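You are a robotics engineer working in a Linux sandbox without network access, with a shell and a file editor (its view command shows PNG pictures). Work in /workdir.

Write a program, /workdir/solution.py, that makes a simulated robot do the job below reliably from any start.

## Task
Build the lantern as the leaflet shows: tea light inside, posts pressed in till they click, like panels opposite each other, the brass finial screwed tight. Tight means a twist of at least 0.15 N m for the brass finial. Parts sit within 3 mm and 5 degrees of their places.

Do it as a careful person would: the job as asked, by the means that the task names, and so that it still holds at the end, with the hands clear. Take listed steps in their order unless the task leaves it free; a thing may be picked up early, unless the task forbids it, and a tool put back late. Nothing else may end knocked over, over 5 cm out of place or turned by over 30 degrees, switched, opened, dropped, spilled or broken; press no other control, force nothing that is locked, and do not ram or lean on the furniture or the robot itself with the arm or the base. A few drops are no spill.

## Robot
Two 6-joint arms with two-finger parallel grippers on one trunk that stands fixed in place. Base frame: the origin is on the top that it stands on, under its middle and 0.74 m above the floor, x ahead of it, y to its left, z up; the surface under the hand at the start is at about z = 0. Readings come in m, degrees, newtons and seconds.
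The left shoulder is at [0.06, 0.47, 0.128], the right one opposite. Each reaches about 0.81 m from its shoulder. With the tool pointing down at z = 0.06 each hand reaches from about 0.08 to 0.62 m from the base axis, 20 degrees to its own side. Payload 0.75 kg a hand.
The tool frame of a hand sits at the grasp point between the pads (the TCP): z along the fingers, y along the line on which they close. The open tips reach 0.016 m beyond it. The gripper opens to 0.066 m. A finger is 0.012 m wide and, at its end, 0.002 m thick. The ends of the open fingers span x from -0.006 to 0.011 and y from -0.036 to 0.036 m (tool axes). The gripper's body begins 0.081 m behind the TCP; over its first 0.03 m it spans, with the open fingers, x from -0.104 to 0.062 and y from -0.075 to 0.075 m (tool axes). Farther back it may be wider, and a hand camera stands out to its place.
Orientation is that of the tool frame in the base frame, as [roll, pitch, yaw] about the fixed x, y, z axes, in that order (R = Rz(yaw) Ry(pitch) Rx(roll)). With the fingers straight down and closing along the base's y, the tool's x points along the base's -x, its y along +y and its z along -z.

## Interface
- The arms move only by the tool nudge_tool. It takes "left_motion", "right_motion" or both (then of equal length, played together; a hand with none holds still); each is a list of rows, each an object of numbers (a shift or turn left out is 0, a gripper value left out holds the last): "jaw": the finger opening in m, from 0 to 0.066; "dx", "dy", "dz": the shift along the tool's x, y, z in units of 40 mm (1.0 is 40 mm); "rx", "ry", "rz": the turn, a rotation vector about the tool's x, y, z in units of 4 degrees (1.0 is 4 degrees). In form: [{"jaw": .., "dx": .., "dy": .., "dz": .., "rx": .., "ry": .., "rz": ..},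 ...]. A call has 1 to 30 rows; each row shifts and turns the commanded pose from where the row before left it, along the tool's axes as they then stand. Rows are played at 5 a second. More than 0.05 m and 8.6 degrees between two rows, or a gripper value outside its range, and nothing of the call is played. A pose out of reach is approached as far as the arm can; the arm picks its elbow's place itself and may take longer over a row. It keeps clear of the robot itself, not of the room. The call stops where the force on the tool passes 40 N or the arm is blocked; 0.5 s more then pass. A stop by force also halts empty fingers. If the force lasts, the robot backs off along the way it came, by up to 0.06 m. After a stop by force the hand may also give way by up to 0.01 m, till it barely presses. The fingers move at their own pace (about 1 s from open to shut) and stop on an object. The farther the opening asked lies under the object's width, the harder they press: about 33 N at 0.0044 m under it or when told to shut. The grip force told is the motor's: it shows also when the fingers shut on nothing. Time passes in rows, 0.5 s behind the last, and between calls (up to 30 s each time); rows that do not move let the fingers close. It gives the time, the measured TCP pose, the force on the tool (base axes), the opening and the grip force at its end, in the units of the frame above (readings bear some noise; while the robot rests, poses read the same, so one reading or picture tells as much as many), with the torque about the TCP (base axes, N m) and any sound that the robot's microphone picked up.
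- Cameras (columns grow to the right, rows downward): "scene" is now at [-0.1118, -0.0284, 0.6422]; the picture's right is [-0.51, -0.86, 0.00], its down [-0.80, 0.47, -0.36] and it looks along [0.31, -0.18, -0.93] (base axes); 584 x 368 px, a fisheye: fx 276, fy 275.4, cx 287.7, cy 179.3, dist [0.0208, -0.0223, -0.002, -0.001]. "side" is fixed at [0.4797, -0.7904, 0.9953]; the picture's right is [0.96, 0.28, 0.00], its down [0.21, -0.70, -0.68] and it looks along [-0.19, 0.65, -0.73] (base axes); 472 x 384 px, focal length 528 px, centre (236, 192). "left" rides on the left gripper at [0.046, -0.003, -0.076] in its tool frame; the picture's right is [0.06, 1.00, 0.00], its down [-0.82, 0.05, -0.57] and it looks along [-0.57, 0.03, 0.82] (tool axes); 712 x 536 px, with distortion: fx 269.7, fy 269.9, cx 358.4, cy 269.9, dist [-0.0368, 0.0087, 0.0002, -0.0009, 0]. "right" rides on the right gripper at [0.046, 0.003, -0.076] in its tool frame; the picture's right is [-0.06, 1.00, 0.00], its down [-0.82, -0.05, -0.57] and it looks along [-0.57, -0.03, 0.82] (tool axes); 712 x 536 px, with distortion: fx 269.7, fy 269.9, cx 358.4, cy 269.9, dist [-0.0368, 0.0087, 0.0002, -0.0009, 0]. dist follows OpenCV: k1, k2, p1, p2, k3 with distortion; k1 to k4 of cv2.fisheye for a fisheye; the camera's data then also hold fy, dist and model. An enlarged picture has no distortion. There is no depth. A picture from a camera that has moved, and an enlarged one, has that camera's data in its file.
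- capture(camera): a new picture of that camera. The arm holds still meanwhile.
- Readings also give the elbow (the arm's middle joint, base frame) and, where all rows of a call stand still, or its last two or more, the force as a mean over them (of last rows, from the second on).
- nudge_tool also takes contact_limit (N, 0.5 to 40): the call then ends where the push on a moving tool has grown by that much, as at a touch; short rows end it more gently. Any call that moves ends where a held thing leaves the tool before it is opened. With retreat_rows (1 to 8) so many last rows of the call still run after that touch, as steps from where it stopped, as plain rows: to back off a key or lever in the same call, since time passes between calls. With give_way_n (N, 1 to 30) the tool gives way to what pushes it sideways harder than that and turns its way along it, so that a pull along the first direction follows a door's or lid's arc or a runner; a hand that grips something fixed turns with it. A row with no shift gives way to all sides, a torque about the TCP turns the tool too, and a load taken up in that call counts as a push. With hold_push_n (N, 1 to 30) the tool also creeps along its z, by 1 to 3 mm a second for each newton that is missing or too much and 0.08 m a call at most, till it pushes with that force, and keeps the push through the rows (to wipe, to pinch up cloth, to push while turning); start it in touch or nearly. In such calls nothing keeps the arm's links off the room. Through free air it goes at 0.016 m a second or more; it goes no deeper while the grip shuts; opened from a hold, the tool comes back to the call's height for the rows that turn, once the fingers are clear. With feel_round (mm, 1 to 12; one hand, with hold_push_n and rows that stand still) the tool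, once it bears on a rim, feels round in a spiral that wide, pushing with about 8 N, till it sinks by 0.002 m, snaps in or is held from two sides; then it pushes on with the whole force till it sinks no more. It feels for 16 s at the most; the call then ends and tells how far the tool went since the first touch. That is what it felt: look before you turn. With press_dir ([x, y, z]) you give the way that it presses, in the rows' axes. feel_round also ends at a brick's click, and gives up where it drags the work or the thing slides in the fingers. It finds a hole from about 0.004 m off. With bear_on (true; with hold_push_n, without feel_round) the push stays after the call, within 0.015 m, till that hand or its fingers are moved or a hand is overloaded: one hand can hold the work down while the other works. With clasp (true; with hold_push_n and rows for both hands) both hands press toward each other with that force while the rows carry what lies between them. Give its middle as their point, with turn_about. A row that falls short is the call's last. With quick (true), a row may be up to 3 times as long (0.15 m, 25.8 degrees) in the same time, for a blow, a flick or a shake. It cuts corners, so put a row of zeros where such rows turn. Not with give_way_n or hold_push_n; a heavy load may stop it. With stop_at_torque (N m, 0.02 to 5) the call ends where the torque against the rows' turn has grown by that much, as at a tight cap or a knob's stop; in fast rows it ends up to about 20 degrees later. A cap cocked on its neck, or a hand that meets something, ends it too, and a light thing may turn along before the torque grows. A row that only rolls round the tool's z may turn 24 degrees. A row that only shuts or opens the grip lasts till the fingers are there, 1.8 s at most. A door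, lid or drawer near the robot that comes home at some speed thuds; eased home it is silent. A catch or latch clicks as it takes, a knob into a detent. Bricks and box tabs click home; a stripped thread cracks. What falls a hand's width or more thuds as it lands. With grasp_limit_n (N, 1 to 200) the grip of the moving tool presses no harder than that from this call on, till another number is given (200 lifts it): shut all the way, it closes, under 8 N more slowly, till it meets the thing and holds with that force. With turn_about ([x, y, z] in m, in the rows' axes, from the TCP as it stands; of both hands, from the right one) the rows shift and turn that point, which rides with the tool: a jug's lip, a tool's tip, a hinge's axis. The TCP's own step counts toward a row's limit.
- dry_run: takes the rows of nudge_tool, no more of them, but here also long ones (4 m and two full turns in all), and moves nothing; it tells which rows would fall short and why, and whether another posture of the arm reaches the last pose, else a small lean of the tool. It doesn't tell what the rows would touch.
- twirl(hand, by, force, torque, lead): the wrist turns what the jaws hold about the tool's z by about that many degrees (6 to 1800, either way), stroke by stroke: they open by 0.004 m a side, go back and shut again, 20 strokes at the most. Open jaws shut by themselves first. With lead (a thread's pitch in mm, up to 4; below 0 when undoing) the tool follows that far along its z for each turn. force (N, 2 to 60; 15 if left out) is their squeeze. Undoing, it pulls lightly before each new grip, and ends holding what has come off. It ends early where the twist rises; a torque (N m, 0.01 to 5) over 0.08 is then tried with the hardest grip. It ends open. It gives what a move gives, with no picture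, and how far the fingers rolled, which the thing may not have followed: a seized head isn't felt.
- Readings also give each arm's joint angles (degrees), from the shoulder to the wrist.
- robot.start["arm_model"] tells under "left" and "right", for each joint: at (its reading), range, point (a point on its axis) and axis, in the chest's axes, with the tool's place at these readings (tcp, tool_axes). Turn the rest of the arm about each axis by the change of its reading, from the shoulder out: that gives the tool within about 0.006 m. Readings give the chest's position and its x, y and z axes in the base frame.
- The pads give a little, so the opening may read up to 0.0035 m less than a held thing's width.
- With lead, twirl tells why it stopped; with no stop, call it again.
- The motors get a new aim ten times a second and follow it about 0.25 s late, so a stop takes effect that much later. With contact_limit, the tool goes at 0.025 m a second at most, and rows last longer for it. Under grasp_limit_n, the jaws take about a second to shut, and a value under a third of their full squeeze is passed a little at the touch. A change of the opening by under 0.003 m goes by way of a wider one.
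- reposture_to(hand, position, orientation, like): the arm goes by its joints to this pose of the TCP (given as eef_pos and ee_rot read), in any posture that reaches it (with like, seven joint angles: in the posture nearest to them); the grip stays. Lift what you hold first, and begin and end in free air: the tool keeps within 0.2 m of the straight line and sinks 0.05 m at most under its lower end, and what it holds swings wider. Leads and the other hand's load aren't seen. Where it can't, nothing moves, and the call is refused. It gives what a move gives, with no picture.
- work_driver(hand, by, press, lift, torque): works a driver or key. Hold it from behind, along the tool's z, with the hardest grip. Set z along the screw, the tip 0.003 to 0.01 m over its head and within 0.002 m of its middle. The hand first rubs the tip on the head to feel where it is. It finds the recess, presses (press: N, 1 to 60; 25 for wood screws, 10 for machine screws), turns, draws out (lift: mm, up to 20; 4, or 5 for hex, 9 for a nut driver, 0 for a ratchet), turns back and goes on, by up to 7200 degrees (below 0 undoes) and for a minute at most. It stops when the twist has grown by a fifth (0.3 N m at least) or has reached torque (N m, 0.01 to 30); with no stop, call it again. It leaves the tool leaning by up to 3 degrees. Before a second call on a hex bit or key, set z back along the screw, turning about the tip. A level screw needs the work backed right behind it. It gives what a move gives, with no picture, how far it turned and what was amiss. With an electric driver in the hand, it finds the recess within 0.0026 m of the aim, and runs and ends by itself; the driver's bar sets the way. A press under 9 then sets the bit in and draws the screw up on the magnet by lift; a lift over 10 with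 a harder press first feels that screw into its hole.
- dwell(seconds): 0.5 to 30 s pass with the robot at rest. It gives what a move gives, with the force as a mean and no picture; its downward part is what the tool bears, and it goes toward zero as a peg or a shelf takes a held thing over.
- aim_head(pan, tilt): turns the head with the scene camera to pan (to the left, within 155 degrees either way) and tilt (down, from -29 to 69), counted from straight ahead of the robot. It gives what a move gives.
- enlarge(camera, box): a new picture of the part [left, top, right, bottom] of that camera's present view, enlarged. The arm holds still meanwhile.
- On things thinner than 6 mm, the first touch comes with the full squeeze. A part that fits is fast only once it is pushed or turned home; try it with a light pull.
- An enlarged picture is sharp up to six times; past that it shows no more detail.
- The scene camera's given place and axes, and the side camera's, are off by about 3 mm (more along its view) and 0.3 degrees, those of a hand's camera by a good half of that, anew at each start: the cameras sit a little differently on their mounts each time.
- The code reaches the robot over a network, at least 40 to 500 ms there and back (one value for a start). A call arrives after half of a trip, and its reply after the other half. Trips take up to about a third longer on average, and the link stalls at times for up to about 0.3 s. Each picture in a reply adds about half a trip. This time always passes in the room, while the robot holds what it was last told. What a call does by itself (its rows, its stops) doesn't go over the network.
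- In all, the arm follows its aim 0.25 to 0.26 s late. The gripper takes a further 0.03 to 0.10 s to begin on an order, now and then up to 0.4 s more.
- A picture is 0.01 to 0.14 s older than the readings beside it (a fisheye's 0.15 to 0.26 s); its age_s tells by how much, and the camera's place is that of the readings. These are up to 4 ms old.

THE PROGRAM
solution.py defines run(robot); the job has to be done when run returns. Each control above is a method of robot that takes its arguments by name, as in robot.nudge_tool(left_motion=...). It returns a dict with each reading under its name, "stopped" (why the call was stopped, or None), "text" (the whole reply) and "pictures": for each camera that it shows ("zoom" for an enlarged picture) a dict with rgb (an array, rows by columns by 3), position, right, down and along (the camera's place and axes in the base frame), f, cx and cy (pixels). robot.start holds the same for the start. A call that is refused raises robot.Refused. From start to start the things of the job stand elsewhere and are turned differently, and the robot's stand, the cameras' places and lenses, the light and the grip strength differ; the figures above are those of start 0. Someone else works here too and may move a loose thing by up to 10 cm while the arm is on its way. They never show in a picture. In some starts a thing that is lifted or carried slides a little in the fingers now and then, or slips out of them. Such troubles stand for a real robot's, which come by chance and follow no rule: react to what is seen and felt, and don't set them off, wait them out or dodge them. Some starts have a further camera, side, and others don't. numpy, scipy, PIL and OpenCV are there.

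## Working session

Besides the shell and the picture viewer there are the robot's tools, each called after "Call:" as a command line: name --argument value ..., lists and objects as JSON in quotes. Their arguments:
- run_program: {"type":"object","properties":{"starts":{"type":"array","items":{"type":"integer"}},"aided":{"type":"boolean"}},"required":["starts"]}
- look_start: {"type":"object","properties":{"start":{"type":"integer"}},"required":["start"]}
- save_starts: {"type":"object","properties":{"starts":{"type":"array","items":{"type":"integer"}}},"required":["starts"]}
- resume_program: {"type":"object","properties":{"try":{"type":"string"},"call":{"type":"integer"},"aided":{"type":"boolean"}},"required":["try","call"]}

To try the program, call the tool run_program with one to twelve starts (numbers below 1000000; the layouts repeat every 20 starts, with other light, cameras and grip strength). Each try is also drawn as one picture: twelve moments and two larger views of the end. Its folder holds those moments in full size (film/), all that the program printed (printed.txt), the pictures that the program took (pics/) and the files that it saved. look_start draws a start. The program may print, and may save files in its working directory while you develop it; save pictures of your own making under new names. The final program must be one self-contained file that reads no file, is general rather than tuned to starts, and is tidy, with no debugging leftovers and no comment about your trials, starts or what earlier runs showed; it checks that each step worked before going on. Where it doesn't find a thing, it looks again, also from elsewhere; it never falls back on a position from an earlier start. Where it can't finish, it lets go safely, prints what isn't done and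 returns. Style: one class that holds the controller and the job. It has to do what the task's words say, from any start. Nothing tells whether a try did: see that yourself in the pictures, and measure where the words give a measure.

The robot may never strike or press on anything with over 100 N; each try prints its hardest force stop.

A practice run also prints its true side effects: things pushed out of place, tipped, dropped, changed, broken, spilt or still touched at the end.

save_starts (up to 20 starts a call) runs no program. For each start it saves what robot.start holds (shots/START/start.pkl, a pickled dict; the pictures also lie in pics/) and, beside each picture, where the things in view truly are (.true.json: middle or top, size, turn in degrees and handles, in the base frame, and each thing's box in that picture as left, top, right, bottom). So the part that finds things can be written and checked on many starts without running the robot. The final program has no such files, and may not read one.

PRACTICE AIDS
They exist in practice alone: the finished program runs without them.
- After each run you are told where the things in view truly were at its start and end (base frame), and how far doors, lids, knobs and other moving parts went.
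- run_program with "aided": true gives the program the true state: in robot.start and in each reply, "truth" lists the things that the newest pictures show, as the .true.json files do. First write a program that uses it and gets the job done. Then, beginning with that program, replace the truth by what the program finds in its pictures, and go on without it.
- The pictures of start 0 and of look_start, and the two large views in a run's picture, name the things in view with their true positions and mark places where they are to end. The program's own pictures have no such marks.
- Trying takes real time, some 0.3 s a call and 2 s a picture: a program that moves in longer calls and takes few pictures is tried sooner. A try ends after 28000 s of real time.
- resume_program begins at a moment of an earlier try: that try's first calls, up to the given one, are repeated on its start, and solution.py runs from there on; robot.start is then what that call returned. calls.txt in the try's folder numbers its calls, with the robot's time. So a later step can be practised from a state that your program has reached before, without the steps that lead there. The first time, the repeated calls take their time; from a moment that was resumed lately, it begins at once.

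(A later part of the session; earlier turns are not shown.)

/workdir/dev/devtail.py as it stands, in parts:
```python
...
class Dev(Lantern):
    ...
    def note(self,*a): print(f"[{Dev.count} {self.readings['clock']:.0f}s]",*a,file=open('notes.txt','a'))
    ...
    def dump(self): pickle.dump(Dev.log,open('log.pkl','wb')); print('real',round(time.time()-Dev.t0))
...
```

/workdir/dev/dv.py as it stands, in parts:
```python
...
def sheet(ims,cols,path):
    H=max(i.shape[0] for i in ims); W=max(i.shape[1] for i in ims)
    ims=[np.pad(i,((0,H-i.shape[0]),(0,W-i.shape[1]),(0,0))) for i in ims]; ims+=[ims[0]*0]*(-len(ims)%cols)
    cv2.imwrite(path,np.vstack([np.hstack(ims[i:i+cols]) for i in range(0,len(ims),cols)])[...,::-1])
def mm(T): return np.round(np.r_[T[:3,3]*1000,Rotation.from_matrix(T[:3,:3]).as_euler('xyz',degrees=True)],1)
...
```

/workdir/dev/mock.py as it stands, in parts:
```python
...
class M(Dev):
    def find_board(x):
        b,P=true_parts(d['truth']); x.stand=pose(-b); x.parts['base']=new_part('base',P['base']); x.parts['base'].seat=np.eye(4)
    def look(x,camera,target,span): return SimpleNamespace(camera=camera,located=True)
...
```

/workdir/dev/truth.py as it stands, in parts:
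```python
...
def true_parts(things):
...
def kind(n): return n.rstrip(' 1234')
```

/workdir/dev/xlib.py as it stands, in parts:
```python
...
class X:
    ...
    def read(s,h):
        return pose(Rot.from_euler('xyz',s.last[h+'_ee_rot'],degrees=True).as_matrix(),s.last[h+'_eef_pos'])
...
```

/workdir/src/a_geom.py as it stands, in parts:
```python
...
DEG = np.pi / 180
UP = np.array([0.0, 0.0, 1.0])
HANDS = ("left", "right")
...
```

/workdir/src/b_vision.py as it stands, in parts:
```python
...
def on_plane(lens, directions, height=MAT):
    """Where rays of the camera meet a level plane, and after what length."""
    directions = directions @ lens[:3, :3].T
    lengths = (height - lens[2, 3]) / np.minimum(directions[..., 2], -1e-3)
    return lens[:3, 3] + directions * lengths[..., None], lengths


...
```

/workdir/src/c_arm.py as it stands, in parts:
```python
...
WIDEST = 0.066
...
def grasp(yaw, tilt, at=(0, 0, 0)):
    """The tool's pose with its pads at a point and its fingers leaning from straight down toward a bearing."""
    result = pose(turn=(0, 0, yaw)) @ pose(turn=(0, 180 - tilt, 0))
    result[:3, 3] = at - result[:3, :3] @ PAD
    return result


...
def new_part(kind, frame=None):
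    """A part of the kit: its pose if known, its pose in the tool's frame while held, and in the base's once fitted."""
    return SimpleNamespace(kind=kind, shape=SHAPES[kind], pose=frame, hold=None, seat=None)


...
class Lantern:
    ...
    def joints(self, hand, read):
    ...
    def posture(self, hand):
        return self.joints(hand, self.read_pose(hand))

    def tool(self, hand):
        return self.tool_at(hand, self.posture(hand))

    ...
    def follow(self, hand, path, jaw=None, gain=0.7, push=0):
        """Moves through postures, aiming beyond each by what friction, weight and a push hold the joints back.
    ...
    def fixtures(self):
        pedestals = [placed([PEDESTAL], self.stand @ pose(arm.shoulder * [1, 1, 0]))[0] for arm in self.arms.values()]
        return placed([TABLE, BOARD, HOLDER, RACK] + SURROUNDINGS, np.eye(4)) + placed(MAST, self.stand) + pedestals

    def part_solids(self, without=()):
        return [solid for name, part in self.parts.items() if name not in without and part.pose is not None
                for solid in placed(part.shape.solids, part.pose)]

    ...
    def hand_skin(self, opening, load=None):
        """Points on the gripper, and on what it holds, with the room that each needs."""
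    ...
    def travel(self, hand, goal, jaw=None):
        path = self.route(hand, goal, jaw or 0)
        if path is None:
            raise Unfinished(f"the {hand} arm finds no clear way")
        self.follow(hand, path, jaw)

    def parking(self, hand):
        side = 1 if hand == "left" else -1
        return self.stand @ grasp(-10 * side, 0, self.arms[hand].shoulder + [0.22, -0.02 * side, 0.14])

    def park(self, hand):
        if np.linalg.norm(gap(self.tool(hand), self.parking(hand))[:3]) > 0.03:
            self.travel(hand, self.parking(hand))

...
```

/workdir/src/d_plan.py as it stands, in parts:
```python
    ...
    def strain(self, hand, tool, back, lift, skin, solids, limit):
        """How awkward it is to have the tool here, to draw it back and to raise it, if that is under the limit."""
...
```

```bash
cd /workdir; for f in dev/build.sh dev/dv.py dev/truth.py dev/devtail.py dev/xs.py dev/e17.py dev/e15.py dev/mock.py dev/n.sh dev/lg.py dev/p1.py dev/r1.py; do echo "#### $f"; cat $f; done; ls runs shots shots/0 shots/0/pics out | head -150
```

```text
#### dev/build.sh
#!/bin/sh
cd /workdir; cat src/*.py dev/dv.py dev/truth.py dev/devtail.py "$@" > solution.py; python3 -m py_compile solution.py
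#### dev/dv.py
def draw(view,items,scale=1.0,crop=None):
    im=(255*(view.rgb/255)**0.7).astype(np.uint8); pts=[]
    for form,frame in items:
        eye=view.lens[:3,3]; le=carry(inverse(frame),eye)
        fc=np.einsum("nkj,nj->nk",form.faces,unit(le-form.points)); cr=(form.faces[:,0]*form.faces[:,1]).sum(1)
        k=(fc.max(1)>0)&((fc.min(1)<0)|(cr<0.6)|(cr>0.9999)); P=carry(frame,form.points)
        k&=in_sight(form.points,le,form.solids)&in_sight(P,eye,view.screens)&within(view,pixels(view,P)); pts.append(pixels(view,P[k]))
    pts=np.concatenate(pts); lo=np.zeros(2,int)
    if crop and len(pts):
        lo=np.maximum(pts.min(0)-20,0).astype(int); hi=(pts.max(0)+20).astype(int); im=im[lo[1]:hi[1],lo[0]:hi[0]]; scale=crop/max(im.shape[:2])
    elif crop: scale=crop/max(im.shape[:2])
    im=cv2.resize(im,None,fx=scale,fy=scale,interpolation=cv2.INTER_CUBIC)
    for u in (pts-lo+0.5)*scale-0.5: cv2.circle(im,(int(u[0]*16),int(u[1]*16)),12,(255,0,255),-1,cv2.LINE_AA,4)
    if crop: im=np.pad(im[:crop,:crop],((0,max(0,crop-im.shape[0])),(0,max(0,crop-im.shape[1])),(0,0)))
    return im
def sheet(ims,cols,path):
    H=max(i.shape[0] for i in ims); W=max(i.shape[1] for i in ims)
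    ims=[np.pad(i,((0,H-i.shape[0]),(0,W-i.shape[1]),(0,0))) for i in ims]; ims+=[ims[0]*0]*(-len(ims)%cols)
    cv2.imwrite(path,np.vstack([np.hstack(ims[i:i+cols]) for i in range(0,len(ims),cols)])[...,::-1])
def mm(T): return np.round(np.r_[T[:3,3]*1000,Rotation.from_matrix(T[:3,:3]).as_euler('xyz',degrees=True)],1)
def gmm(A,B): return np.round(gap(A,B)*[1e3,1e3,1e3,57.3,57.3,57.3],1)
np.set_printoptions(precision=2,suppress=True,linewidth=220)
#### dev/truth.py
NAMES={'battery tea light':'tea light','lantern roof':'roof','copper roof step':'copper step','black roof step':'black step','brass finial':'finial'}
def true_parts(things):
    tr={t['name']:t for t in things}; b=np.array(tr['lantern base']['centre'])*[1,1,0]; P={}
    P['base']=pose(UP*MAT)
    for k,n in NAMES.items():
        t=tr[k]; c=np.array(t['centre'])-b; h=t['size'][2]; tilt=t.get('tilt',0)
        if tilt>45: R=pose(turn=(0,0,t['yaw']))@pose(turn=(0,tilt,0))
        elif tilt>3: R=pose(turn=(0,-tilt,0) if c[0]<-0.09 else (-tilt,0,0))@pose(turn=(0,0,t['yaw']))
        else: R=pose(turn=(0,0,t['yaw']))
        P[n]=pose(c)@R@pose(UP*-h/2)
    for i,(a,y) in enumerate([(5,225),(-50,225),(5,170),(-50,170)]): P[f'post {i+1}']=pose(np.array([a,y,9])*MM)
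    for n,a in zip(('tree panel 1','tree panel 2','sunburst panel 1','sunburst panel 2'),[-57,47,-5,99]): P[n]=pose(np.array([a,-205,9])*MM,(0,0,90))
    return b,P
def kind(n): return n.rstrip(' 1234')
#### dev/devtail.py


import pickle, time, os
class Dev(Lantern):
    log=[]; count=0; t0=time.time()
    def ask(self,control,**kw):
        try: r=super().ask(control,**kw)
        finally: Dev.count+=1
        Dev.log.append(dict(n=Dev.count,name=control,kw=kw,r={k:v for k,v in r.items() if k!='pictures'},aim={h:a.aim.copy() for h,a in self.arms.items()}))
        if r.get('stopped'): self.note('STOP',control,r['stopped'])
        if r.get('heard'): self.note('HEARD',r['heard'])
        return r
    def note(self,*a): print(f"[{Dev.count} {self.readings['clock']:.0f}s]",*a,file=open('notes.txt','a'))
    def check(self,tag):
        pickle.dump({k:v for k,v in self.__dict__.items() if k!='robot'},open(f'ck_{tag}.pkl','wb')); self.note('checkpoint',tag)
    def restore(self,path):
        self.__dict__.update(pickle.load(open(path,'rb'))); self.readings.update(self.robot.start)
    def measure(self,name,guess,spread,views):
        r=super().measure(name,guess,spread,views)
        self.note('fit',name,mm(r.pose),'d',gmm(guess,r.pose),round(float(r.match),2),r.points)
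        sheet([draw(v,[(self.parts[name].shape,r.pose)],crop=400) for v in views],len(views),f'fit_{Dev.count:03d}_{name.replace(" ","")}.png')
        return r
    def dump(self): pickle.dump(Dev.log,open('log.pkl','wb')); print('real',round(time.time()-Dev.t0))
def run(robot):
    x=Dev(robot)
    try: main(x)
    finally: x.dump()
def resumed(robot,path):
    x=Dev.__new__(Dev); x.robot=robot; x.restore(path); return x
#### dev/xs.py
def setup(x,hands=HANDS):
    for h in HANDS:
        q=x.posture(h); e=x.joints(h,x.parking(h)); x.follow(h,list(np.linspace(q,e,12)[1:]),jaw=0.066)
    x.find_board(); x.note('stand',mm(x.stand))
    b,P=true_parts(x.robot.start['truth']+x.readings['truth'])
    for n,p in P.items():
        if n!='base': x.parts[n]=new_part(kind(n),p)
    for h,s in zip(HANDS,(1,-1)):
        if h not in hands: continue
        for yaw,tilt,at in((-90,0,(0.0,0.15,0.22)),(-20,-15,(0.08,0.17,0.21)),(-110,25,(0.03,0.12,0.19))):
            T=grasp(yaw*s,tilt,np.array(at)*[1,s,1]); x.travel(h,T); x.look(h,on_plane(x.tool(h)@x.arms[h].mount,np.array([0,-0.25,1]))[0],480)
        x.park(h)
def truth(x,*names):
    r=x.ask('capture',camera='scene')
    return [(t['name'][-5:],np.round(np.array(t['centre'])*1000).astype(int).tolist(),t.get('tilt')) for t in r['truth'] if any(n in t['name'] for n in names)]
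#### dev/e17.py
def tr(x,names=('brass finial','lantern roof')):
    r=x.ask('capture',camera='scene'); T={t['name']:t for t in r['truth']}
    return [(np.round(np.array(T[n]['centre'])*1000).astype(int).tolist(),int(T[n].get('yaw'))) for n in names if n in T]
def brief(x,h):
    r=x.readings
    return round(float(x.posture(h)[5]/DEG),1),r[h+'_width'],r[h+'_wrist_force'],r[h+'_wrist_torque'][2]
def screw(x,h,lean):
    a=x.arms[h]; x.note('on',tr(x)); total=0; stopped=False
    for stroke in range(11):
        x.regrip(h,lean); start=x.tool(h)
        while not stopped and (a.planned is None or a.planned[5]<(STROKE-3)*DEG):
            x.bear_down(h,(PUSH,),0)
            angle=min(STROKE-a.planned[5]/DEG,100 if total<1500 else 40); total+=angle
            stopped=x.roll(h,angle,8 if total<1500 else 2.5,stop_at_torque=0.2)
            x.note('turn',int(total),gmm(start,x.tool(h))[:3],brief(x,h))
        x.note('stroke',stroke,tr(x))
        if stopped: x.note(x.readings['text'][-300:]); break
    x.regrip(h,lean); x.bear_down(h,(8,),0)
    for j in range(22):
        if x.roll(h,1.5,1.5): break
        x.note('more',np.round((a.planned-x.posture(h))/DEG,2)[5],brief(x,h),tr(x))
        if x.readings[h+'_wrist_torque'][2]>0.75: break
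Dev.screw=screw
def main(x):
    global PUSH
    setup(x); at=np.round(inverse(x.stand)[:2,3]*200)*5; P=x.parts['roof'].pose
    short=at[0]>300; PUSH=2 if at[1]>50 else 5
    if short:
        x.steps=x.steps[-4:]; roof=x.parts['roof']; roof.seat=x.steps.pop(0)[1]
        x.parts['old']=new_part('base',x.parts['base'].pose); x.parts['base'].pose=roof.pose@inverse(roof.seat)
        while x.steps: x.fit_next()
        x.note('end',tr(x))
    else:
        x.steps.pop(0)
        while len(x.steps)>3: x.fit_next()
        x.press_posts(3)
    for h in HANDS: x.park(h)
    x.note('end',x.clicks,truth(x,'post','base','roof'))
#### dev/e15.py
def tr(x,h,names=('brass finial','lantern roof','lantern base')):
    r=x.ask('capture',camera='scene'); T={t['name']:t for t in r['truth']}
    return [(np.round(np.array(T[n]['centre'])*1000).astype(int).tolist(),int(T[n].get('yaw'))) for n in names if n in T]
def posts(x):
    r=x.ask('capture',camera='scene'); return [(np.round(np.array(t['centre'])*1000).astype(int).tolist(),t.get('tilt')) for t in r['truth'] if 'post' in t['name']]
def brief(x,h):
    r=x.readings
    return (round(x.posture(h)[5]/DEG,1),r[h+'_width'],r[h+'_wrist_force'],r[h+'_wrist_torque'][2])
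def setup(x):
    for h in HANDS:
        q=x.posture(h); e=x.joints(h,x.parking(h)); x.follow(h,list(np.linspace(q,e,12)[1:]),jaw=0.066)
    views=[x.find_board()]; x.note('stand',mm(x.stand))
    b,P=true_parts(x.robot.start['truth']+x.readings['truth'])
    views+=[x.look('scene',np.array([-0.02,y,0]),180) for y in (0.17,-0.17)]
    for n,p in P.items():
        if n!='base': x.parts[n]=new_part(kind(n),p)
    for h,s in zip(HANDS,(1,-1)):
        for yaw,tilt,at in((-90,0,(0.0,0.15,0.22)),(-20,-15,(0.08,0.17,0.21)),(-110,25,(0.03,0.12,0.19))):
            T=grasp(yaw*s,tilt,np.array(at)*[1,s,1]); x.travel(h,T); views.append(x.look(h,on_plane(x.tool(h)@x.arms[h].mount,np.array([0,-0.25,1]))[0],480))
        x.park(h)
    pickle.dump((views,P,x.stand),open('survey.pkl','wb'))
def main(x):
    setup(x)
    while len(x.steps)>3: h=x.fit_next()
    x.note('posts',x.clicks,posts(x)); x.press_posts(); x.note('posts',x.clicks,posts(x))
    while x.steps: h=x.fit_next()
    part=x.parts['finial']; a=x.arms[h]; seat=part.pose
    now=x.tool(h)@part.hold; goal=now.copy(); goal[:3,3]=seat[:3,3]
    x.lower(h,goal,0.007,0.003,0.002); x.note('lowered',gmm(seat,x.tool(h)@part.hold),brief(x,h),tr(x,h))
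    middle=carry(seat,UP*0.022); stops=0
    for stroke in range(12):
        x.bear_down(h,x.tool_at(h,a.planned) if stroke else x.tool(h),PAD,12); track=[x.tool(h)[:2,3]]; stopped=False
        while not stopped and a.planned[5]<149*DEG:
            stopped=x.roll(h,min(150-a.planned[5]/DEG,60),5 if stroke<5 else 2,stop_at_torque=0.25); track.append(x.tool(h)[:2,3])
            x.note('turn',gmm(seat,x.tool(h))[:3],brief(x,h))
        x.note('stroke',stroke,tr(x,h))
        if stopped:
            x.note(x.readings['text'][-400:]); stops+=1
        elif len(track)>5: middle[:2]=np.mean(track,0)
        x.rest(h); x.set_jaw(h,0.035); x.note('opened',tr(x,h))
        x.roll(h,-150-a.planned[5]/DEG,23)
        if not stroke: g=x.tool_at(h,a.planned)
        g[:3,3]=middle
        x.approach(h,g,UP*0.004,np.zeros(3),slack=1.0*MM)
        x.set_jaw(h,0); x.note('grip',gmm(g,x.tool(h)),brief(x,h))
        if stops: break
    x.bear_down(h,g,PAD,12)
    for j in range(14):
        if x.roll(h,1.5,1.5): break
        x.note('more',np.round((a.planned-x.posture(h))/DEG,2)[5],brief(x,h),tr(x,h))
        if x.readings[h+'_wrist_torque'][2]>0.65: break
    x.rest(h); x.set_jaw(h,0.04); x.draw_back(h); x.note('end',tr(x,h),x.clicks,posts(x))
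    x.press_posts(); x.note('posts',x.clicks,posts(x))
    for h in HANDS: x.park(h)
    x.note('end',tr(x,h),x.clicks,posts(x))
#### dev/mock.py
"""Kinematic smoke test: python3 dev/mock.py START (uses solution.py with perfect senses)"""
import sys,os,pickle,json,glob
exec(open('/workdir/solution.py').read())
s=int(sys.argv[1]); d=pickle.load(open(f'/workdir/shots/{s}/start.pkl','rb'))
d['truth']=[t for f in glob.glob(f'/workdir/shots/{s}/pics/*.true.json') for t in json.load(open(f))['things']]
os.makedirs('/tmp/mock',exist_ok=True); os.chdir('/tmp/mock')
FRICTION*=0
class Rob:
    start=d
    def __init__(s): s.r={k:v for k,v in d.items() if k!='pictures'}; s.T={}
    def reply(s): s.r['clock']+=1; return dict(s.r,stopped=None,text='',pictures={})
    def nudge_tool(s,**kw):
        for h in HANDS:
            T=s.T.get(h,X.read_pose(h))
            for row in kw.get(h+'_motion',[]):
                v=np.array([row.get(k,0) for k in('dx','dy','dz','rx','ry','rz')]); assert np.linalg.norm(v[:3])*0.04<0.05 and (np.linalg.norm(v[3:])*4<8.6 or (abs(v[5])*4<24 and not v[:5].any()))
                T=T@pose(v[:3]*0.04,v[3:]*4)
                if 'jaw' in row:
                    assert 0<=row['jaw']<=0.066
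                    near=min(X.parts.values(),key=lambda p:np.linalg.norm((p.pose-X.stand@T)[:2,3])+(p.seat is not None)) if row['jaw']==0 else None
                    s.r[h+'_width']=getattr(near.shape,'width',0) if near else row['jaw']
            s.T[h]=T; s.r[h+'_eef_pos']=T[:3,3].tolist(); s.r[h+'_ee_rot']=Rotation.from_matrix(T[:3,:3]).as_euler('xyz',degrees=True).tolist()
        return s.reply()
    def capture(s,**kw): return s.reply()
class M(Dev):
    def find_board(x):
        b,P=true_parts(d['truth']); x.stand=pose(-b); x.parts['base']=new_part('base',P['base']); x.parts['base'].seat=np.eye(4)
    def look(x,camera,target,span): return SimpleNamespace(camera=camera,located=True)
    def measure(x,name,guess,spread,views): return SimpleNamespace(pose=guess,match=0.4,points=200,covariance=np.eye(6)*1e-8)
    def check(x,tag): pass
    def bear_down(x,h,forces=(0,),drive=0,point=PAD): Dev.bear_down(x,h,[0]*len(forces),drive,point)
X=M(Rob()); main(X); print('calls',Dev.count,'real',time.time()-Dev.t0)
#### dev/n.sh
sed 's/  */ /g; s/\[ /[/g' runs/$1/notes.txt | sed "s/np.float64//g" | cut -c1-170
#### dev/lg.py
import sys,pickle
exec(''.join(open(f'/workdir/src/{n}.py').read() for n in('a_geom','b_vision','c_arm'))+'\n'+open('/workdir/dev/dv.py').read())
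run,h,a,b=sys.argv[1],sys.argv[2],int(sys.argv[3]),int(sys.argv[4])
L=pickle.load(open(f'/workdir/runs/{run}/log.pkl','rb')); s=int(run.split('start')[1])%20
x=Lantern(SimpleNamespace(start=pickle.load(open(f'/workdir/shots/{s}/start.pkl','rb'))))
for e in L[a-1:b]:
    if e['name'] in('enlarge','capture'): continue
    x.readings.update(e['r']); T=x.read_pose(h); rows=e['kw'].get(h+'_motion',[])
    print(e['n'],len(rows),{k:v for k,v in e['kw'].items() if 'motion' not in k and k!='press_dir'},'at',np.round(T[:3,3]*1e3,1),'aim-read',gmm(T,e['aim'][h]),'lag',np.round((x.joints(h,e['aim'][h])-x.posture(h))/DEG,2),'F',e['r'][h+'_wrist_force'],(e['r']['text'].split('head pan, tilt')[1].split('\n',1)[1:] or [''])[0][:150].replace('\n',' ') if len(sys.argv)>5 else '')
#### dev/p1.py
import sys,pickle,time,json,glob
exec(''.join(open(f'src/{n}.py').read() for n in('a_geom','b_vision','c_arm','d_plan'))+'\n'+open('dev/dv.py').read()+open('dev/truth.py').read())
def world(s):
    d=pickle.load(open(f'shots/{s}/start.pkl','rb')); x=Lantern(SimpleNamespace(start=d))
    b,P=true_parts([t for f in glob.glob(f'shots/{s}/pics/*.true.json') for t in json.load(open(f))['things']])
    x.stand=pose(-b); x.parts={n:new_part(kind(n),p) for n,p in P.items()}
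    return x,b
def desc(x,p):
    T=x.parts[p.name].pose@p.grip; G=p.goal@p.grip
    f=lambda T:f'{np.arctan2(-T[0,1],T[1,1])/DEG:.0f}/{180-lean_of(T):.0f}'
    return f'{p.name[:2]}{p.name[-1]}:{p.hand[0]} {f(T)}>{f(G)} {p.strain:.1f}'
def detour(x,n,out):
    p=x.plan_detour(n,x.parts[n].pose,x.fixtures()+x.part_solids([n]))
    if not p: out.append('**FAIL '+n); return False
    out.append('{'+desc(x,p)+f' at {np.round(p.goal[:2,3]*1000)} lean {lean_of(p.goal):.0f}'+'}')
    x.parts[n].pose=p.goal if lean_of(p.goal)>LYING else resting(x.parts[n].shape,p.goal[:3,3],yaw_of(p.goal),0); return True
def job(x):
    out=[]
    for n in ('roof','copper step','black step','finial'):
        P=x.parts[n].pose
        if np.hypot(*P[:2,3])<0.2 and not x.plan_fitting(n,P,2.8) : out.append('{early'); detour(x,n,out)
    while x.steps:
        names=[n for n,p in x.parts.items() if p.kind==x.steps[0][0] and p.seat is None]
        for k in range(4):
            best=None
            for n in names: best=x.plan_fitting(n,x.parts[n].pose,best.strain if best else np.inf) or best
            if best: out.append(desc(x,best)); break
            if not detour(x,names[0],out): break
        p=x.parts[best.name if best else names[0]]; p.seat=x.steps.pop(0)[1]; p.pose=x.parts['base'].pose@p.seat
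    return out
if __name__=='__main__':
  for s in map(int,sys.argv[1:]):
    x,b=world(s); t=time.time(); out=job(x)
    print(s,b[:2],f'{time.time()-t:.0f}s',' | '.join(out),flush=True)
#### dev/r1.py
import sys
exec(open('/workdir/solution.py').read().split('def main')[0])
run,ck=sys.argv[1:3]; s=int(run.split('start')[1])%20
x=Lantern.__new__(Lantern); x.__dict__.update(pickle.load(open(f'runs/{run}/ck_{ck}.pkl','rb')))
x.note=lambda *a: print(*a)
out:
a.png
b.png
c.png
c5.pkl
d.png
e.png
k1.pkl
m.png
m0.png
m1.png
p1a.txt
p1b.txt
v.png

runs:
002_start1
003_start1
004_start1
005_start1
006_start16
006_start7
006_start9
007_start10
007_start16
007_start7
007_start9
008_start1
009_start1
010_start1
011_start1
011_start7
012_start1
012_start12
012_start3
013_start1
013_start12
013_start3
014_start2
015_start1
015_start2
015_start3
015_start7
016_start2
017_start2
018_start1
018_start12
018_start3
019_start1
020_start1
021_start18
021_start5
022_start17
022_start2
023_start17
023_start2
024_start28
024_start32
024_start35
025_start48
025_start52
025_start55
026_start1
027_start1
027_start55
028_start1
028_start12
028_start15
028_start19
028_start2
028_start3

shots:
0
1
10
11
12
13
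14
15
16
17
18
19
2
3
4
5
6
7
8
9

shots/0:
pics
start.pkl

shots/0/pics:
000_left.json
000_left.png
000_left.true.json
000_right.json
000_right.png
000_right.true.json
000_scene.json
000_scene.png
000_scene.true.json
000_side.json
000_side.png
000_side.true.json
```

View /workdir/start0/pics/000_scene.png

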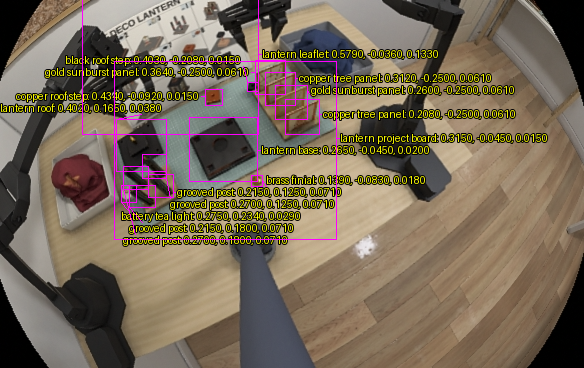

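View /workdir/start0/pics/000_side.png

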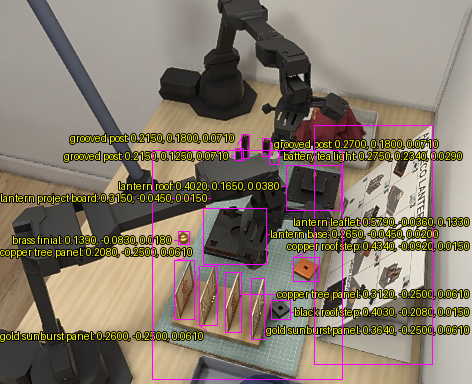

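```bash
cd /workdir; cat > /tmp/v.py <<'E'
import sys,pickle
exec(''.join(open(f'/workdir/src/{n}.py').read() for n in('a_geom','b_vision'))+'\n'+open('/workdir/dev/dv.py').read())
views,P,stand=pickle.load(open(sys.argv[1],'rb'))
print([v.rgb.shape for v in views],[round(v.f) for v in views],[v.located for v in views])
for n,p in P.items(): print(n,mm(p))
sheet([cv2.resize(v.rgb,None,fx=0.75,fy=0.75,interpolation=cv2.INTER_AREA) for v in views],3,'/workdir/out/a.png')
E
python3 /tmp/v.py runs/025_start52/survey.pkl; cat dev/lay.py; python3 dev/lay.py
```

```text
[(584, 584, 3), (584, 584, 3), (584, 584, 3), (539, 712, 3), (539, 712, 3), (539, 712, 3), (539, 712, 3), (539, 712, 3), (539, 712, 3)] [475, 729, 790, 385, 385, 385, 385, 385, 385] [False, False, False, True, True, True, True, True, True]
base [0. 0. 9. 0. 0. 0.]
tea light [-110.8   59.     5.    12.9   12.6 -133.6]
roof [122.  222.    9.5   0.    0.  -87. ]
copper step [-100.1 -228.     9.3   14.5  -10.7  -54.4]
black step [ -77.  293.    9.    0.    0. -118.]
finial [-41. 132.   9.   0.   0. -10.]
post 1 [  5. 225.   9.   0.   0.   0.]
post 2 [-50. 225.   9.   0.   0.   0.]
post 3 [  5. 170.   9.   0.   0.   0.]
post 4 [-50. 170.   9.   0.   0.   0.]
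tree panel 1 [ -57. -205.    9.    0.    0.   90.]
tree panel 2 [  47. -205.    9.    0.    0.   90.]
sunburst panel 1 [  -5. -205.    9.    0.    0.   90.]
sunburst panel 2 [  99. -205.    9.    0.    0.   90.]
import json,pickle,glob
import numpy as np
for s in range(20):
    d=pickle.load(open(f'shots/{s}/start.pkl','rb'))
    T={}
    for f in sorted(glob.glob(f'shots/{s}/pics/*.true.json')):
        for t in json.load(open(f))['things']:
            if 'size' in t: T[(t['name'],tuple(t['centre']))]=t
            else: 
                if s==2: print(t)
    print('---',s,list(d['pictures']),d['left_eef_pos'],d['right_eef_pos'],d['head pan, tilt'])
    b=[t for t in T.values() if t['name']=='lantern base'][0]
    print('   base',b['centre'],b['yaw'], end=' | ')
    for k in sorted(T):
        t=T[k]
        if t['name'] in('lantern base',): continue
        r=np.round((np.array(t['centre'])-b['centre'])[:2]*1000).astype(int).tolist()
        if t['name'] in ('grooved post',) or 'panel' in t['name']: print(t['name'][:2],r,int(t['yaw']),end=' ')
        else: print(t['name'].replace('lantern ','').replace('battery ',''),r,int(t['yaw']),t['foot_top_z'][0],end='; ')
    print()
--- 0 ['scene', 'right', 'left', 'side'] [0.3415, 0.0871, 0.2211] [0.3532, -0.2224, 0.223] [-30.6, 68.8]
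   base [0.265, -0.045, 0.02] -90.0 | tea light [10, 279] -39 0.009; black roof step [138, -163] -126 0.009; brass finial [-126, -38] -174 0.0; copper roof step [169, -47] -108 0.009; co [-57, -205] -90 co [47, -205] -90 go [-5, -205] -90 go [99, -205] -90 gr [-50, 170] -90 gr [-50, 225] -90 gr [5, 170] -90 gr [5, 225] -90 leaflet [314, 9] -90 0.0; project board [50, 0] -90 0.0; roof [137, 210] -179 0.009; 
--- 1 ['scene', 'right', 'left', 'side'] [0.3332, 0.115, 0.2215] [0.3162, -0.1555, 0.2228] [-0.9, 54.7]
   base [0.215, 0.005, 0.02] -90.0 | tea light [95, -117] -65 0.009; black roof step [40, 132] 15 0.009; brass finial [95, 105] 3 0.009; copper roof step [169, 48] -44 0.009; co [-57, -205] -90 co [47, -205] -90 go [-5, -205] -90 go [99, -205] -90 gr [-50, 170] -90 gr [-50, 225] -90 gr [5, 170] -90 gr [5, 225] -90 leaflet [315, 13] -90 0.0; project board [50, 0] -90 0.0; roof [132, 240] -85 0.009; 
{'name': 'blue t-shirt', 'centre': [0.459, -0.31, 0.038], 'corners': [[0.349, -0.33, 0.005], [0.437, -0.405, 0.006], [0.56, -0.265, 0.012], [0.463, -0.221, 0.028]], 'top_z': 0.117, 'box': [-3, 172, 90, 255]}
{'name': 'blue t-shirt', 'centre': [0.459, -0.31, 0.038], 'corners': [[0.349, -0.33, 0.005], [0.437, -0.405, 0.006], [0.56, -0.265, 0.012], [0.463, -0.221, 0.028]], 'top_z': 0.117, 'box': [53, 147, 219, 327]}
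{'name': 'blue t-shirt', 'centre': [0.459, -0.31, 0.038], 'corners': [[0.349, -0.33, 0.005], [0.437, -0.405, 0.006], [0.56, -0.265, 0.012], [0.463, -0.221, 0.028]], 'top_z': 0.117, 'box': [343, 46, 404, 106]}
{'name': 'blue t-shirt', 'centre': [0.459, -0.31, 0.038], 'corners': [[0.349, -0.33, 0.005], [0.437, -0.405, 0.006], [0.56, -0.265, 0.012], [0.463, -0.221, 0.028]], 'top_z': 0.117}
--- 2 ['scene', 'right', 'left', 'side'] [0.2788, 0.2195, 0.326] [0.3449, -0.065, 0.2211] [-4.1, 68.8]
   base [0.315, 0.105, 0.02] -90.0 | tea light [168, -171] 140 0.009; black roof step [176, 78] 131 0.009; brass finial [109, 54] 32 0.009; copper roof step [129, -6] 147 0.009; co [-57, -205] -90 co [47, -205] -90 go [-5, -205] -90 go [99, -205] -90 gr [-50, 170] -90 gr [-50, 225] -90 gr [5, 170] -90 gr [5, 225] -90 project board [50, 0] -90 0.0; roof [122, 222] -87 0.009; 
--- 3 ['scene', 'right', 'left', 'side'] [0.3496, 0.0414, 0.2209] [0.3139, -0.2771, 0.3044] [-12.8, 65.8]
   base [0.265, -0.045, 0.02] -90.0 | tea light [151, -31] 41 0.009; black roof step [136, -197] -169 0.009; brass finial [133, -287] -35 0.009; copper roof step [123, 45] -118 0.009; co [-57, -205] -90 co [47, -205] -90 go [-5, -205] -90 go [99, -205] -90 gr [-50, 170] -90 gr [-50, 225] -90 gr [5, 170] -90 gr [5, 225] -90 leaflet [310, 0] -90 0.0; project board [50, 0] -90 0.0; roof [111, 167] 8 0.009; 
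--- 4 ['scene', 'right', 'left', 'side'] [0.3162, 0.1588, 0.2701] [0.344, -0.0706, 0.2214] [-17.6, 53.4]
   base [0.265, 0.005, 0.02] -90.0 | tea light [115, 85] -43 0.009; black roof step [175, -71] 162 0.009; brass finial [-136, 146] 176 0.0; copper roof step [117, -4] -71 0.009; co [-57, -205] -90 co [47, -205] -90 go [-5, -205] -90 go [99, -205] -90 gr [-50, 170] -90 gr [-50, 225] -90 gr [5, 170] -90 gr [5, 225] -90 leaflet [310, 0] -90 0.0; project board [50, 0] -90 0.0; roof [122, 222] -87 0.009; 
--- 5 ['scene', 'right', 'left', 'side'] [0.3307, 0.1237, 0.2525] [0.3253, -0.1352, 0.2222] [17.0, 41.0]
   base [0.215, 0.055, 0.02] -90.0 | tea light [-36, 104] -71 0.009; black roof step [179, -49] 160 0.009; brass finial [-10, -289] -147 0.009; copper roof step [131, -117] 165 0.009; co [-57, -205] -90 co [47, -205] -90 go [-5, -205] -90 go [99, -205] -90 gr [-50, 170] -90 gr [-50, 225] -90 gr [5, 170] -90 gr [5, 225] -90 leaflet [310, 0] -90 0.0; project board [50, 0] -90 0.0; roof [122, 222] -87 0.009; 
--- 6 ['scene', 'right', 'left', 'side'] [0.3484, 0.0545, 0.2212] [0.2798, -0.2167, 0.2935] [1.1, 44.0]
   base [0.265, 0.005, 0.02] -90.0 | tea light [-115, -80] -85 -0.001; black roof step [-14, -116] -102 0.009; brass finial [179, -249] -99 0.009; copper roof step [167, -46] -100 0.009; co [-57, -205] -90 co [47, -205] -90 go [-5, -205] -90 go [99, -205] -90 gr [-50, 170] -90 gr [-50, 225] -90 gr [5, 170] -90 gr [5, 225] -90 leaflet [310, 0] -90 0.0; project board [50, 0] -90 0.0; roof [117, 188] 17 0.009; 
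--- 7 ['scene', 'right', 'left', 'side'] [0.3426, 0.0845, 0.2208] [0.316, -0.1552, 0.223] [26.8, 60.1]
   base [0.315, 0.005, 0.02] -90.0 | tea light [21, 111] -64 0.009; black roof step [-80, 102] 38 0.009; brass finial [-138, -162] 98 -0.011; copper roof step [-115, -102] -68 0.0; co [-57, -205] -90 co [47, -205] -90 go [-5, -205] -90 go [99, -205] -90 gr [-50, 170] -90 gr [-50, 225] -90 gr [5, 170] -90 gr [5, 225] -90 leaflet [310, 0] -90 0.0; project board [50, 0] -90 0.0; roof [122, 222] -87 0.009; 
--- 8 ['scene', 'right', 'left', 'side'] [0.3174, 0.1552, 0.2231] [0.3198, -0.1489, 0.2458] [23.3, 68.8]
   base [0.265, 0.055, 0.02] -90.0 | tea light [96, 103] 1 0.009; black roof step [182, 91] 10 0.009; brass finial [93, -129] 99 0.009; copper roof step [148, -171] 174 0.009; co [-57, -205] -90 co [47, -205] -90 go [-5, -205] -90 go [99, -205] -90 gr [-50, 170] -90 gr [-50, 225] -90 gr [5, 170] -90 gr [5, 225] -90 leaflet [310, 0] -90 0.0; project board [50, 0] -90 0.0; roof [122, 222] -87 0.009; 
--- 9 ['scene', 'right', 'left', 'side'] [0.3164, 0.1571, 0.2221] [0.3066, -0.1756, 0.2647] [3.0, 44.6]
   base [0.265, 0.055, 0.02] -90.0 | tea light [-116, -124] -149 -0.003; black roof step [-62, 279] 51 0.009; brass finial [186, -246] 152 0.009; copper roof step [173, 7] -1 0.009; co [-57, -205] -90 co [47, -205] -90 go [-5, -205] -90 go [99, -205] -90 gr [-50, 170] -90 gr [-50, 225] -90 gr [5, 170] -90 gr [5, 225] -90 leaflet [316, 13] -90 0.0; project board [50, 0] -90 0.0; roof [105, 197] -1 0.009; 
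--- 10 ['scene', 'right', 'left', 'side'] [0.3235, 0.1428, 0.2538] [0.3273, -0.1296, 0.2468] [26.7, 55.9]
   base [0.265, 0.005, 0.02] -90.0 | tea light [-117, -57] -45 -0.003; black roof step [-23, 103] 177 0.009; brass finial [127, -72] -72 0.009; copper roof step [165, 6] -18 0.009; co [-57, -205] -90 co [47, -205] -90 go [-5, -205] -90 go [99, -205] -90 gr [-50, 170] -90 gr [-50, 225] -90 gr [5, 170] -90 gr [5, 225] -90 leaflet [310, 0] -90 0.0; project board [50, 0] -90 0.0; roof [-82, 320] 95 0.0; 
--- 11 ['scene', 'right', 'left', 'side'] [0.3364, 0.1046, 0.222] [0.3628, -0.2059, 0.223] [7.5, 63.7]
   base [0.315, 0.005, 0.02] -90.0 | tea light [44, -116] 45 0.009; black roof step [151, -207] -153 0.009; brass finial [-217, -191] -168 0.0; copper roof step [103, -48] -94 0.009; co [-57, -205] -90 co [47, -205] -90 go [-5, -205] -90 go [99, -205] -90 gr [-50, 170] -90 gr [-50, 225] -90 gr [5, 170] -90 gr [5, 225] -90 project board [50, 0] -90 0.0; roof [122, 222] -87 0.009; 
--- 12 ['scene', 'right', 'left', 'side'] [0.2879, 0.2063, 0.3073] [0.3436, -0.0759, 0.2429] [22.1, 46.1]
   base [0.215, 0.055, 0.02] -90.0 | tea light [-117, 59] -135 -0.003; black roof step [-77, 293] -118 0.009; brass finial [-41, 132] -10 0.009; copper roof step [-102, -228] -53 0.0; co [-57, -205] -90 co [47, -205] -90 go [-5, -205] -90 go [99, -205] -90 gr [-50, 170] -90 gr [-50, 225] -90 gr [5, 170] -90 gr [5, 225] -90 leaflet [314, 22] -91 0.0; project board [50, 0] -90 0.0; roof [122, 222] -87 0.009; 
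--- 13 ['scene', 'right', 'left', 'side'] [0.3209, 0.1488, 0.269] [0.3258, -0.1335, 0.2438] [-19.8, 64.5]
   base [0.265, 0.005, 0.02] -90.0 | tea light [-89, -104] -177 0.009; black roof step [-112, -15] -51 0.0; brass finial [75, -122] 87 0.009; copper roof step [144, 112] 0 0.009; co [-57, -205] -90 co [47, -205] -90 go [-5, -205] -90 go [99, -205] -90 gr [-50, 170] -90 gr [-50, 225] -90 gr [5, 170] -90 gr [5, 225] -90 leaflet [310, 0] -90 0.0; project board [50, 0] -90 0.0; roof [122, 222] -87 0.009; 
--- 14 ['scene', 'right', 'left', 'side'] [0.3434, 0.0802, 0.2211] [0.3551, -0.2191, 0.2236] [-9.7, 52.7]
   base [0.265, 0.055, 0.02] -90.0 | tea light [51, -109] 127 0.009; black roof step [115, 47] -118 0.009; brass finial [162, -252] 3 0.009; copper roof step [-183, -185] -33 0.0; co [-57, -205] -90 co [47, -205] -90 go [-5, -205] -90 go [99, -205] -90 gr [-50, 170] -90 gr [-50, 225] -90 gr [5, 170] -90 gr [5, 225] -90 project board [50, 0] -90 0.0; roof [122, 222] -87 0.009; 
--- 15 ['scene', 'right', 'left', 'side'] [0.296, 0.1944, 0.263] [0.283, -0.0461, 0.2601] [-3.0, 46.7]
   base [0.315, 0.005, 0.02] -90.0 | tea light [-154, 226] -85 0.0; black roof step [25, 264] -170 0.009; brass finial [-77, 115] 159 0.009; copper roof step [163, 2] 151 0.009; co [-57, -205] -90 co [47, -205] -90 go [-5, -205] -90 go [99, -205] -90 gr [-50, 170] -90 gr [-50, 225] -90 gr [5, 170] -90 gr [5, 225] -90 project board [50, 0] -90 0.0; roof [122, 222] -87 0.009; 
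--- 16 ['scene', 'right', 'left', 'side'] [0.3925, 0.403, 0.2668] [0.2872, -0.0042, 0.2203] [22.2, 68.8]
   base [0.215, 0.055, 0.02] -90.0 | tea light [3, 280] -122 0.009; black roof step [178, 102] -22 0.009; brass finial [-140, -34] 36 -0.014; copper roof step [-43, -106] -97 0.009; co [-57, -205] -90 co [47, -205] -90 go [-5, -205] -90 go [99, -205] -90 gr [-50, 170] -90 gr [-50, 225] -90 gr [5, 170] -90 gr [5, 225] -90 project board [50, 0] -90 0.0; roof [122, 222] -87 0.009; 
--- 17 ['scene', 'right', 'left', 'side'] [0.3386, 0.2453, 0.2448] [0.3496, -0.0336, 0.2208] [11.7, 68.8]
   base [0.265, 0.005, 0.02] -90.0 | tea light [-97, 149] 153 0.009; black roof step [100, -7] 165 0.009; brass finial [91, 95] 0 0.009; copper roof step [7, 110] -153 0.009; co [-57, -205] -90 co [47, -205] -90 go [-5, -205] -90 go [99, -205] -90 gr [-50, 170] -90 gr [-50, 225] -90 gr [5, 170] -90 gr [5, 225] -90 leaflet [310, 0] -90 0.0; project board [50, 0] -90 0.0; roof [122, 222] -87 0.009; 
--- 18 ['scene', 'right', 'left', 'side'] [0.3468, 0.0645, 0.221] [0.3334, -0.2529, 0.2656] [22.1, 53.0]
   base [0.165, -0.045, 0.02] -90.0 | tea light [-115, 248] 64 -0.003; black roof step [-134, -86] -49 0.0; brass finial [-13, -120] -94 0.009; copper roof step [154, -138] 64 0.009; co [-57, -205] -90 co [47, -205] -90 go [-5, -205] -90 go [99, -205] -90 gr [-50, 170] -90 gr [-50, 225] -90 gr [5, 170] -90 gr [5, 225] -90 leaflet [316, 10] -90 0.0; project board [50, 0] -90 0.0; roof [122, 222] -87 0.009; 
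--- 19 ['scene', 'right', 'left', 'side'] [0.3266, 0.1345, 0.2504] [0.3287, -0.1269, 0.2569] [-13.2, 68.8]
   base [0.265, 0.055, 0.02] -90.0 | tea light [-8, -120] -89 0.009; black roof step [140, -190] -100 0.009; brass finial [-68, -276] 101 0.009; copper roof step [140, 53] -30 0.009; co [-57, -205] -90 co [47, -205] -90 go [-5, -205] -90 go [99, -205] -90 gr [-50, 170] -90 gr [-50, 225] -90 gr [5, 170] -90 gr [5, 225] -90 leaflet [310, 0] -90 0.0; project board [50, 0] -90 0.0; roof [122, 222] -87 0.009; 
```

View /workdir/out/a.png

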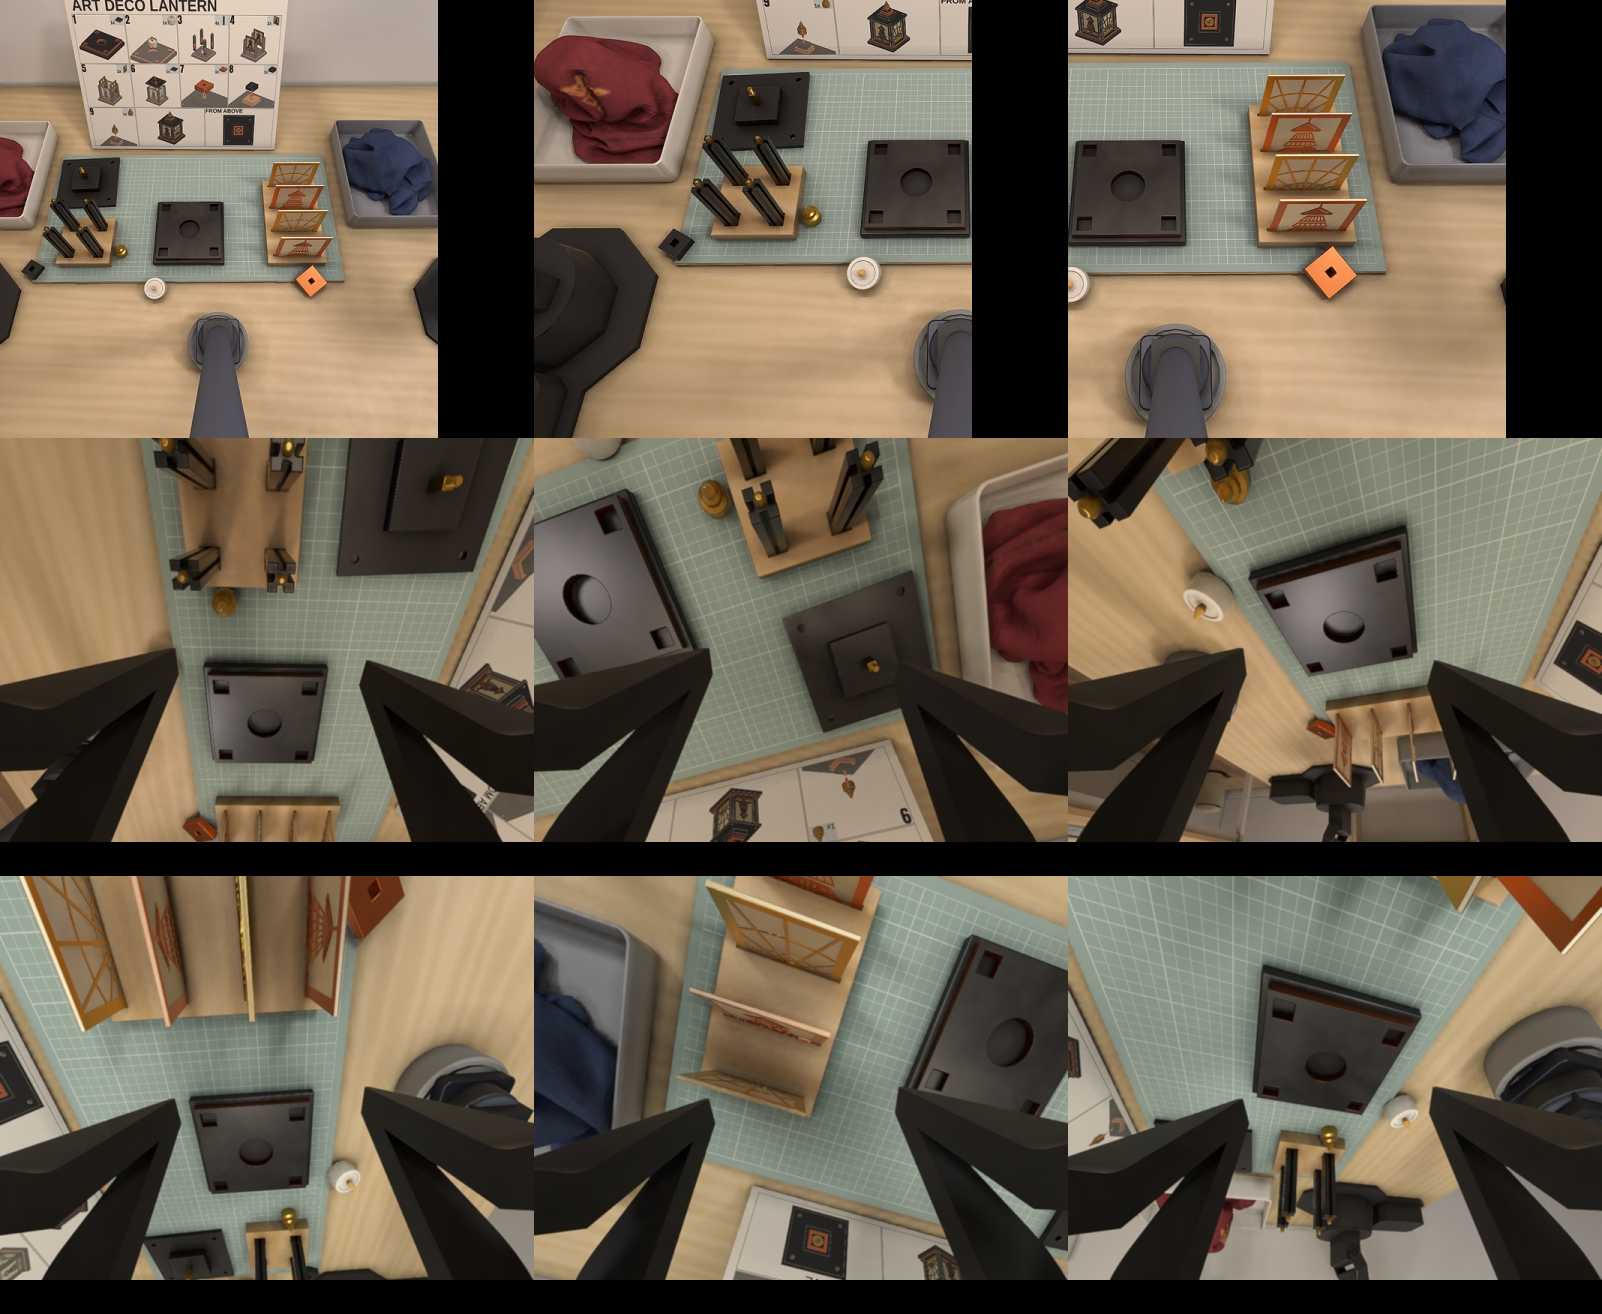

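```bash
cd /workdir; cat > dev/e18.py <<'E'
def peer(x,spot):
    solids,skin=x.fixtures()+x.part_solids(),x.hand_skin(WIDEST); best=None
    for h in HANDS:
        for height in (0.17,0.25):
            for tilt in (-15,0):
                for yaw in range(-120,121,30):
                    T=grasp(yaw,tilt,spot*[1,1,0]+UP*height+0.02*np.array([np.cos(yaw*DEG),np.sin(yaw*DEG),0]))
                    extra=(height>0.2)*1.0+(tilt==0)*0.3
                    s=x.strain(h,T,0.01,0.01,skin,solids,(best[0] if best else np.inf)-extra)
                    if s is not None: best=(s+extra,h,T)
    _,h,T=best; x.park(HANDS[h=='left']); x.travel(h,T); x.note('peer',spot,h,mm(T),best[0])
    return x.look(h,spot,480)
def main(x):
    for h in HANDS:
        q=x.posture(h); e=x.joints(h,x.parking(h)); x.follow(h,list(np.linspace(q,e,12)[1:]),jaw=0.066)
    views=[x.find_board()]; x.note('stand',mm(x.stand))
    things=x.robot.start['truth']+x.readings['truth']
    b,P=true_parts(things)
    views+=[x.look('scene',np.array([-0.02,y,0]),180) for y in (0.17,-0.17)]
    for n,p in P.items():
        if n!='base': x.parts[n]=new_part(kind(n),p)
    for h,s in zip(HANDS,(1,-1)):
        for yaw,tilt,at in((-90,0,(0.0,0.15,0.22)),(-20,-15,(0.08,0.17,0.21)),(-110,25,(0.03,0.12,0.19))):
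            T=grasp(yaw*s,tilt,np.array(at)*[1,s,1]); x.travel(h,T); views.append(x.look(h,on_plane(x.tool(h)@x.arms[h].mount,np.array([0,-0.25,1]))[0],480))
        x.park(h)
    try:
        for spot in ((0.15,-0.2,0),(0.03,-0.29,0),(0,0.28,0),P['finial'][:3,3]):
            views.append(peer(x,np.array(spot)))
    except Exception as e: x.note('EXC',repr(e))
    pickle.dump((views,P,x.stand,things,x.readings['truth'],x.arms),open('survey.pkl','wb'))
E
sh dev/build.sh dev/e18.py && python3 dev/mock.py 7 && cat /tmp/mock/notes.txt | tail -5
```

```text
calls 16 real 1.7515475749969482
[2 2s] stand [-315.   -5.   -0.    0.    0.    0.]
[11 11s] peer [ 0.15 -0.2   0.  ] right [ 138.4 -179.8  178.4  180.   -15.   -60. ] 0.09144804781849096
[12 12s] peer [ 0.03 -0.29  0.  ] right [  50.2 -278.4  178.4  180.   -15.  -150. ] 8.465784259319526e-05
[14 14s] peer [0.   0.28 0.  ] left [  20.2  268.4  178.4 -180.   -15.   150. ] 0.0003237497603621288
[16 16s] peer [-0.14 -0.18  0.02] right [-124.1 -157.8  178.4 -180.   -15.  -120. ] 0.0006058879146895661
```

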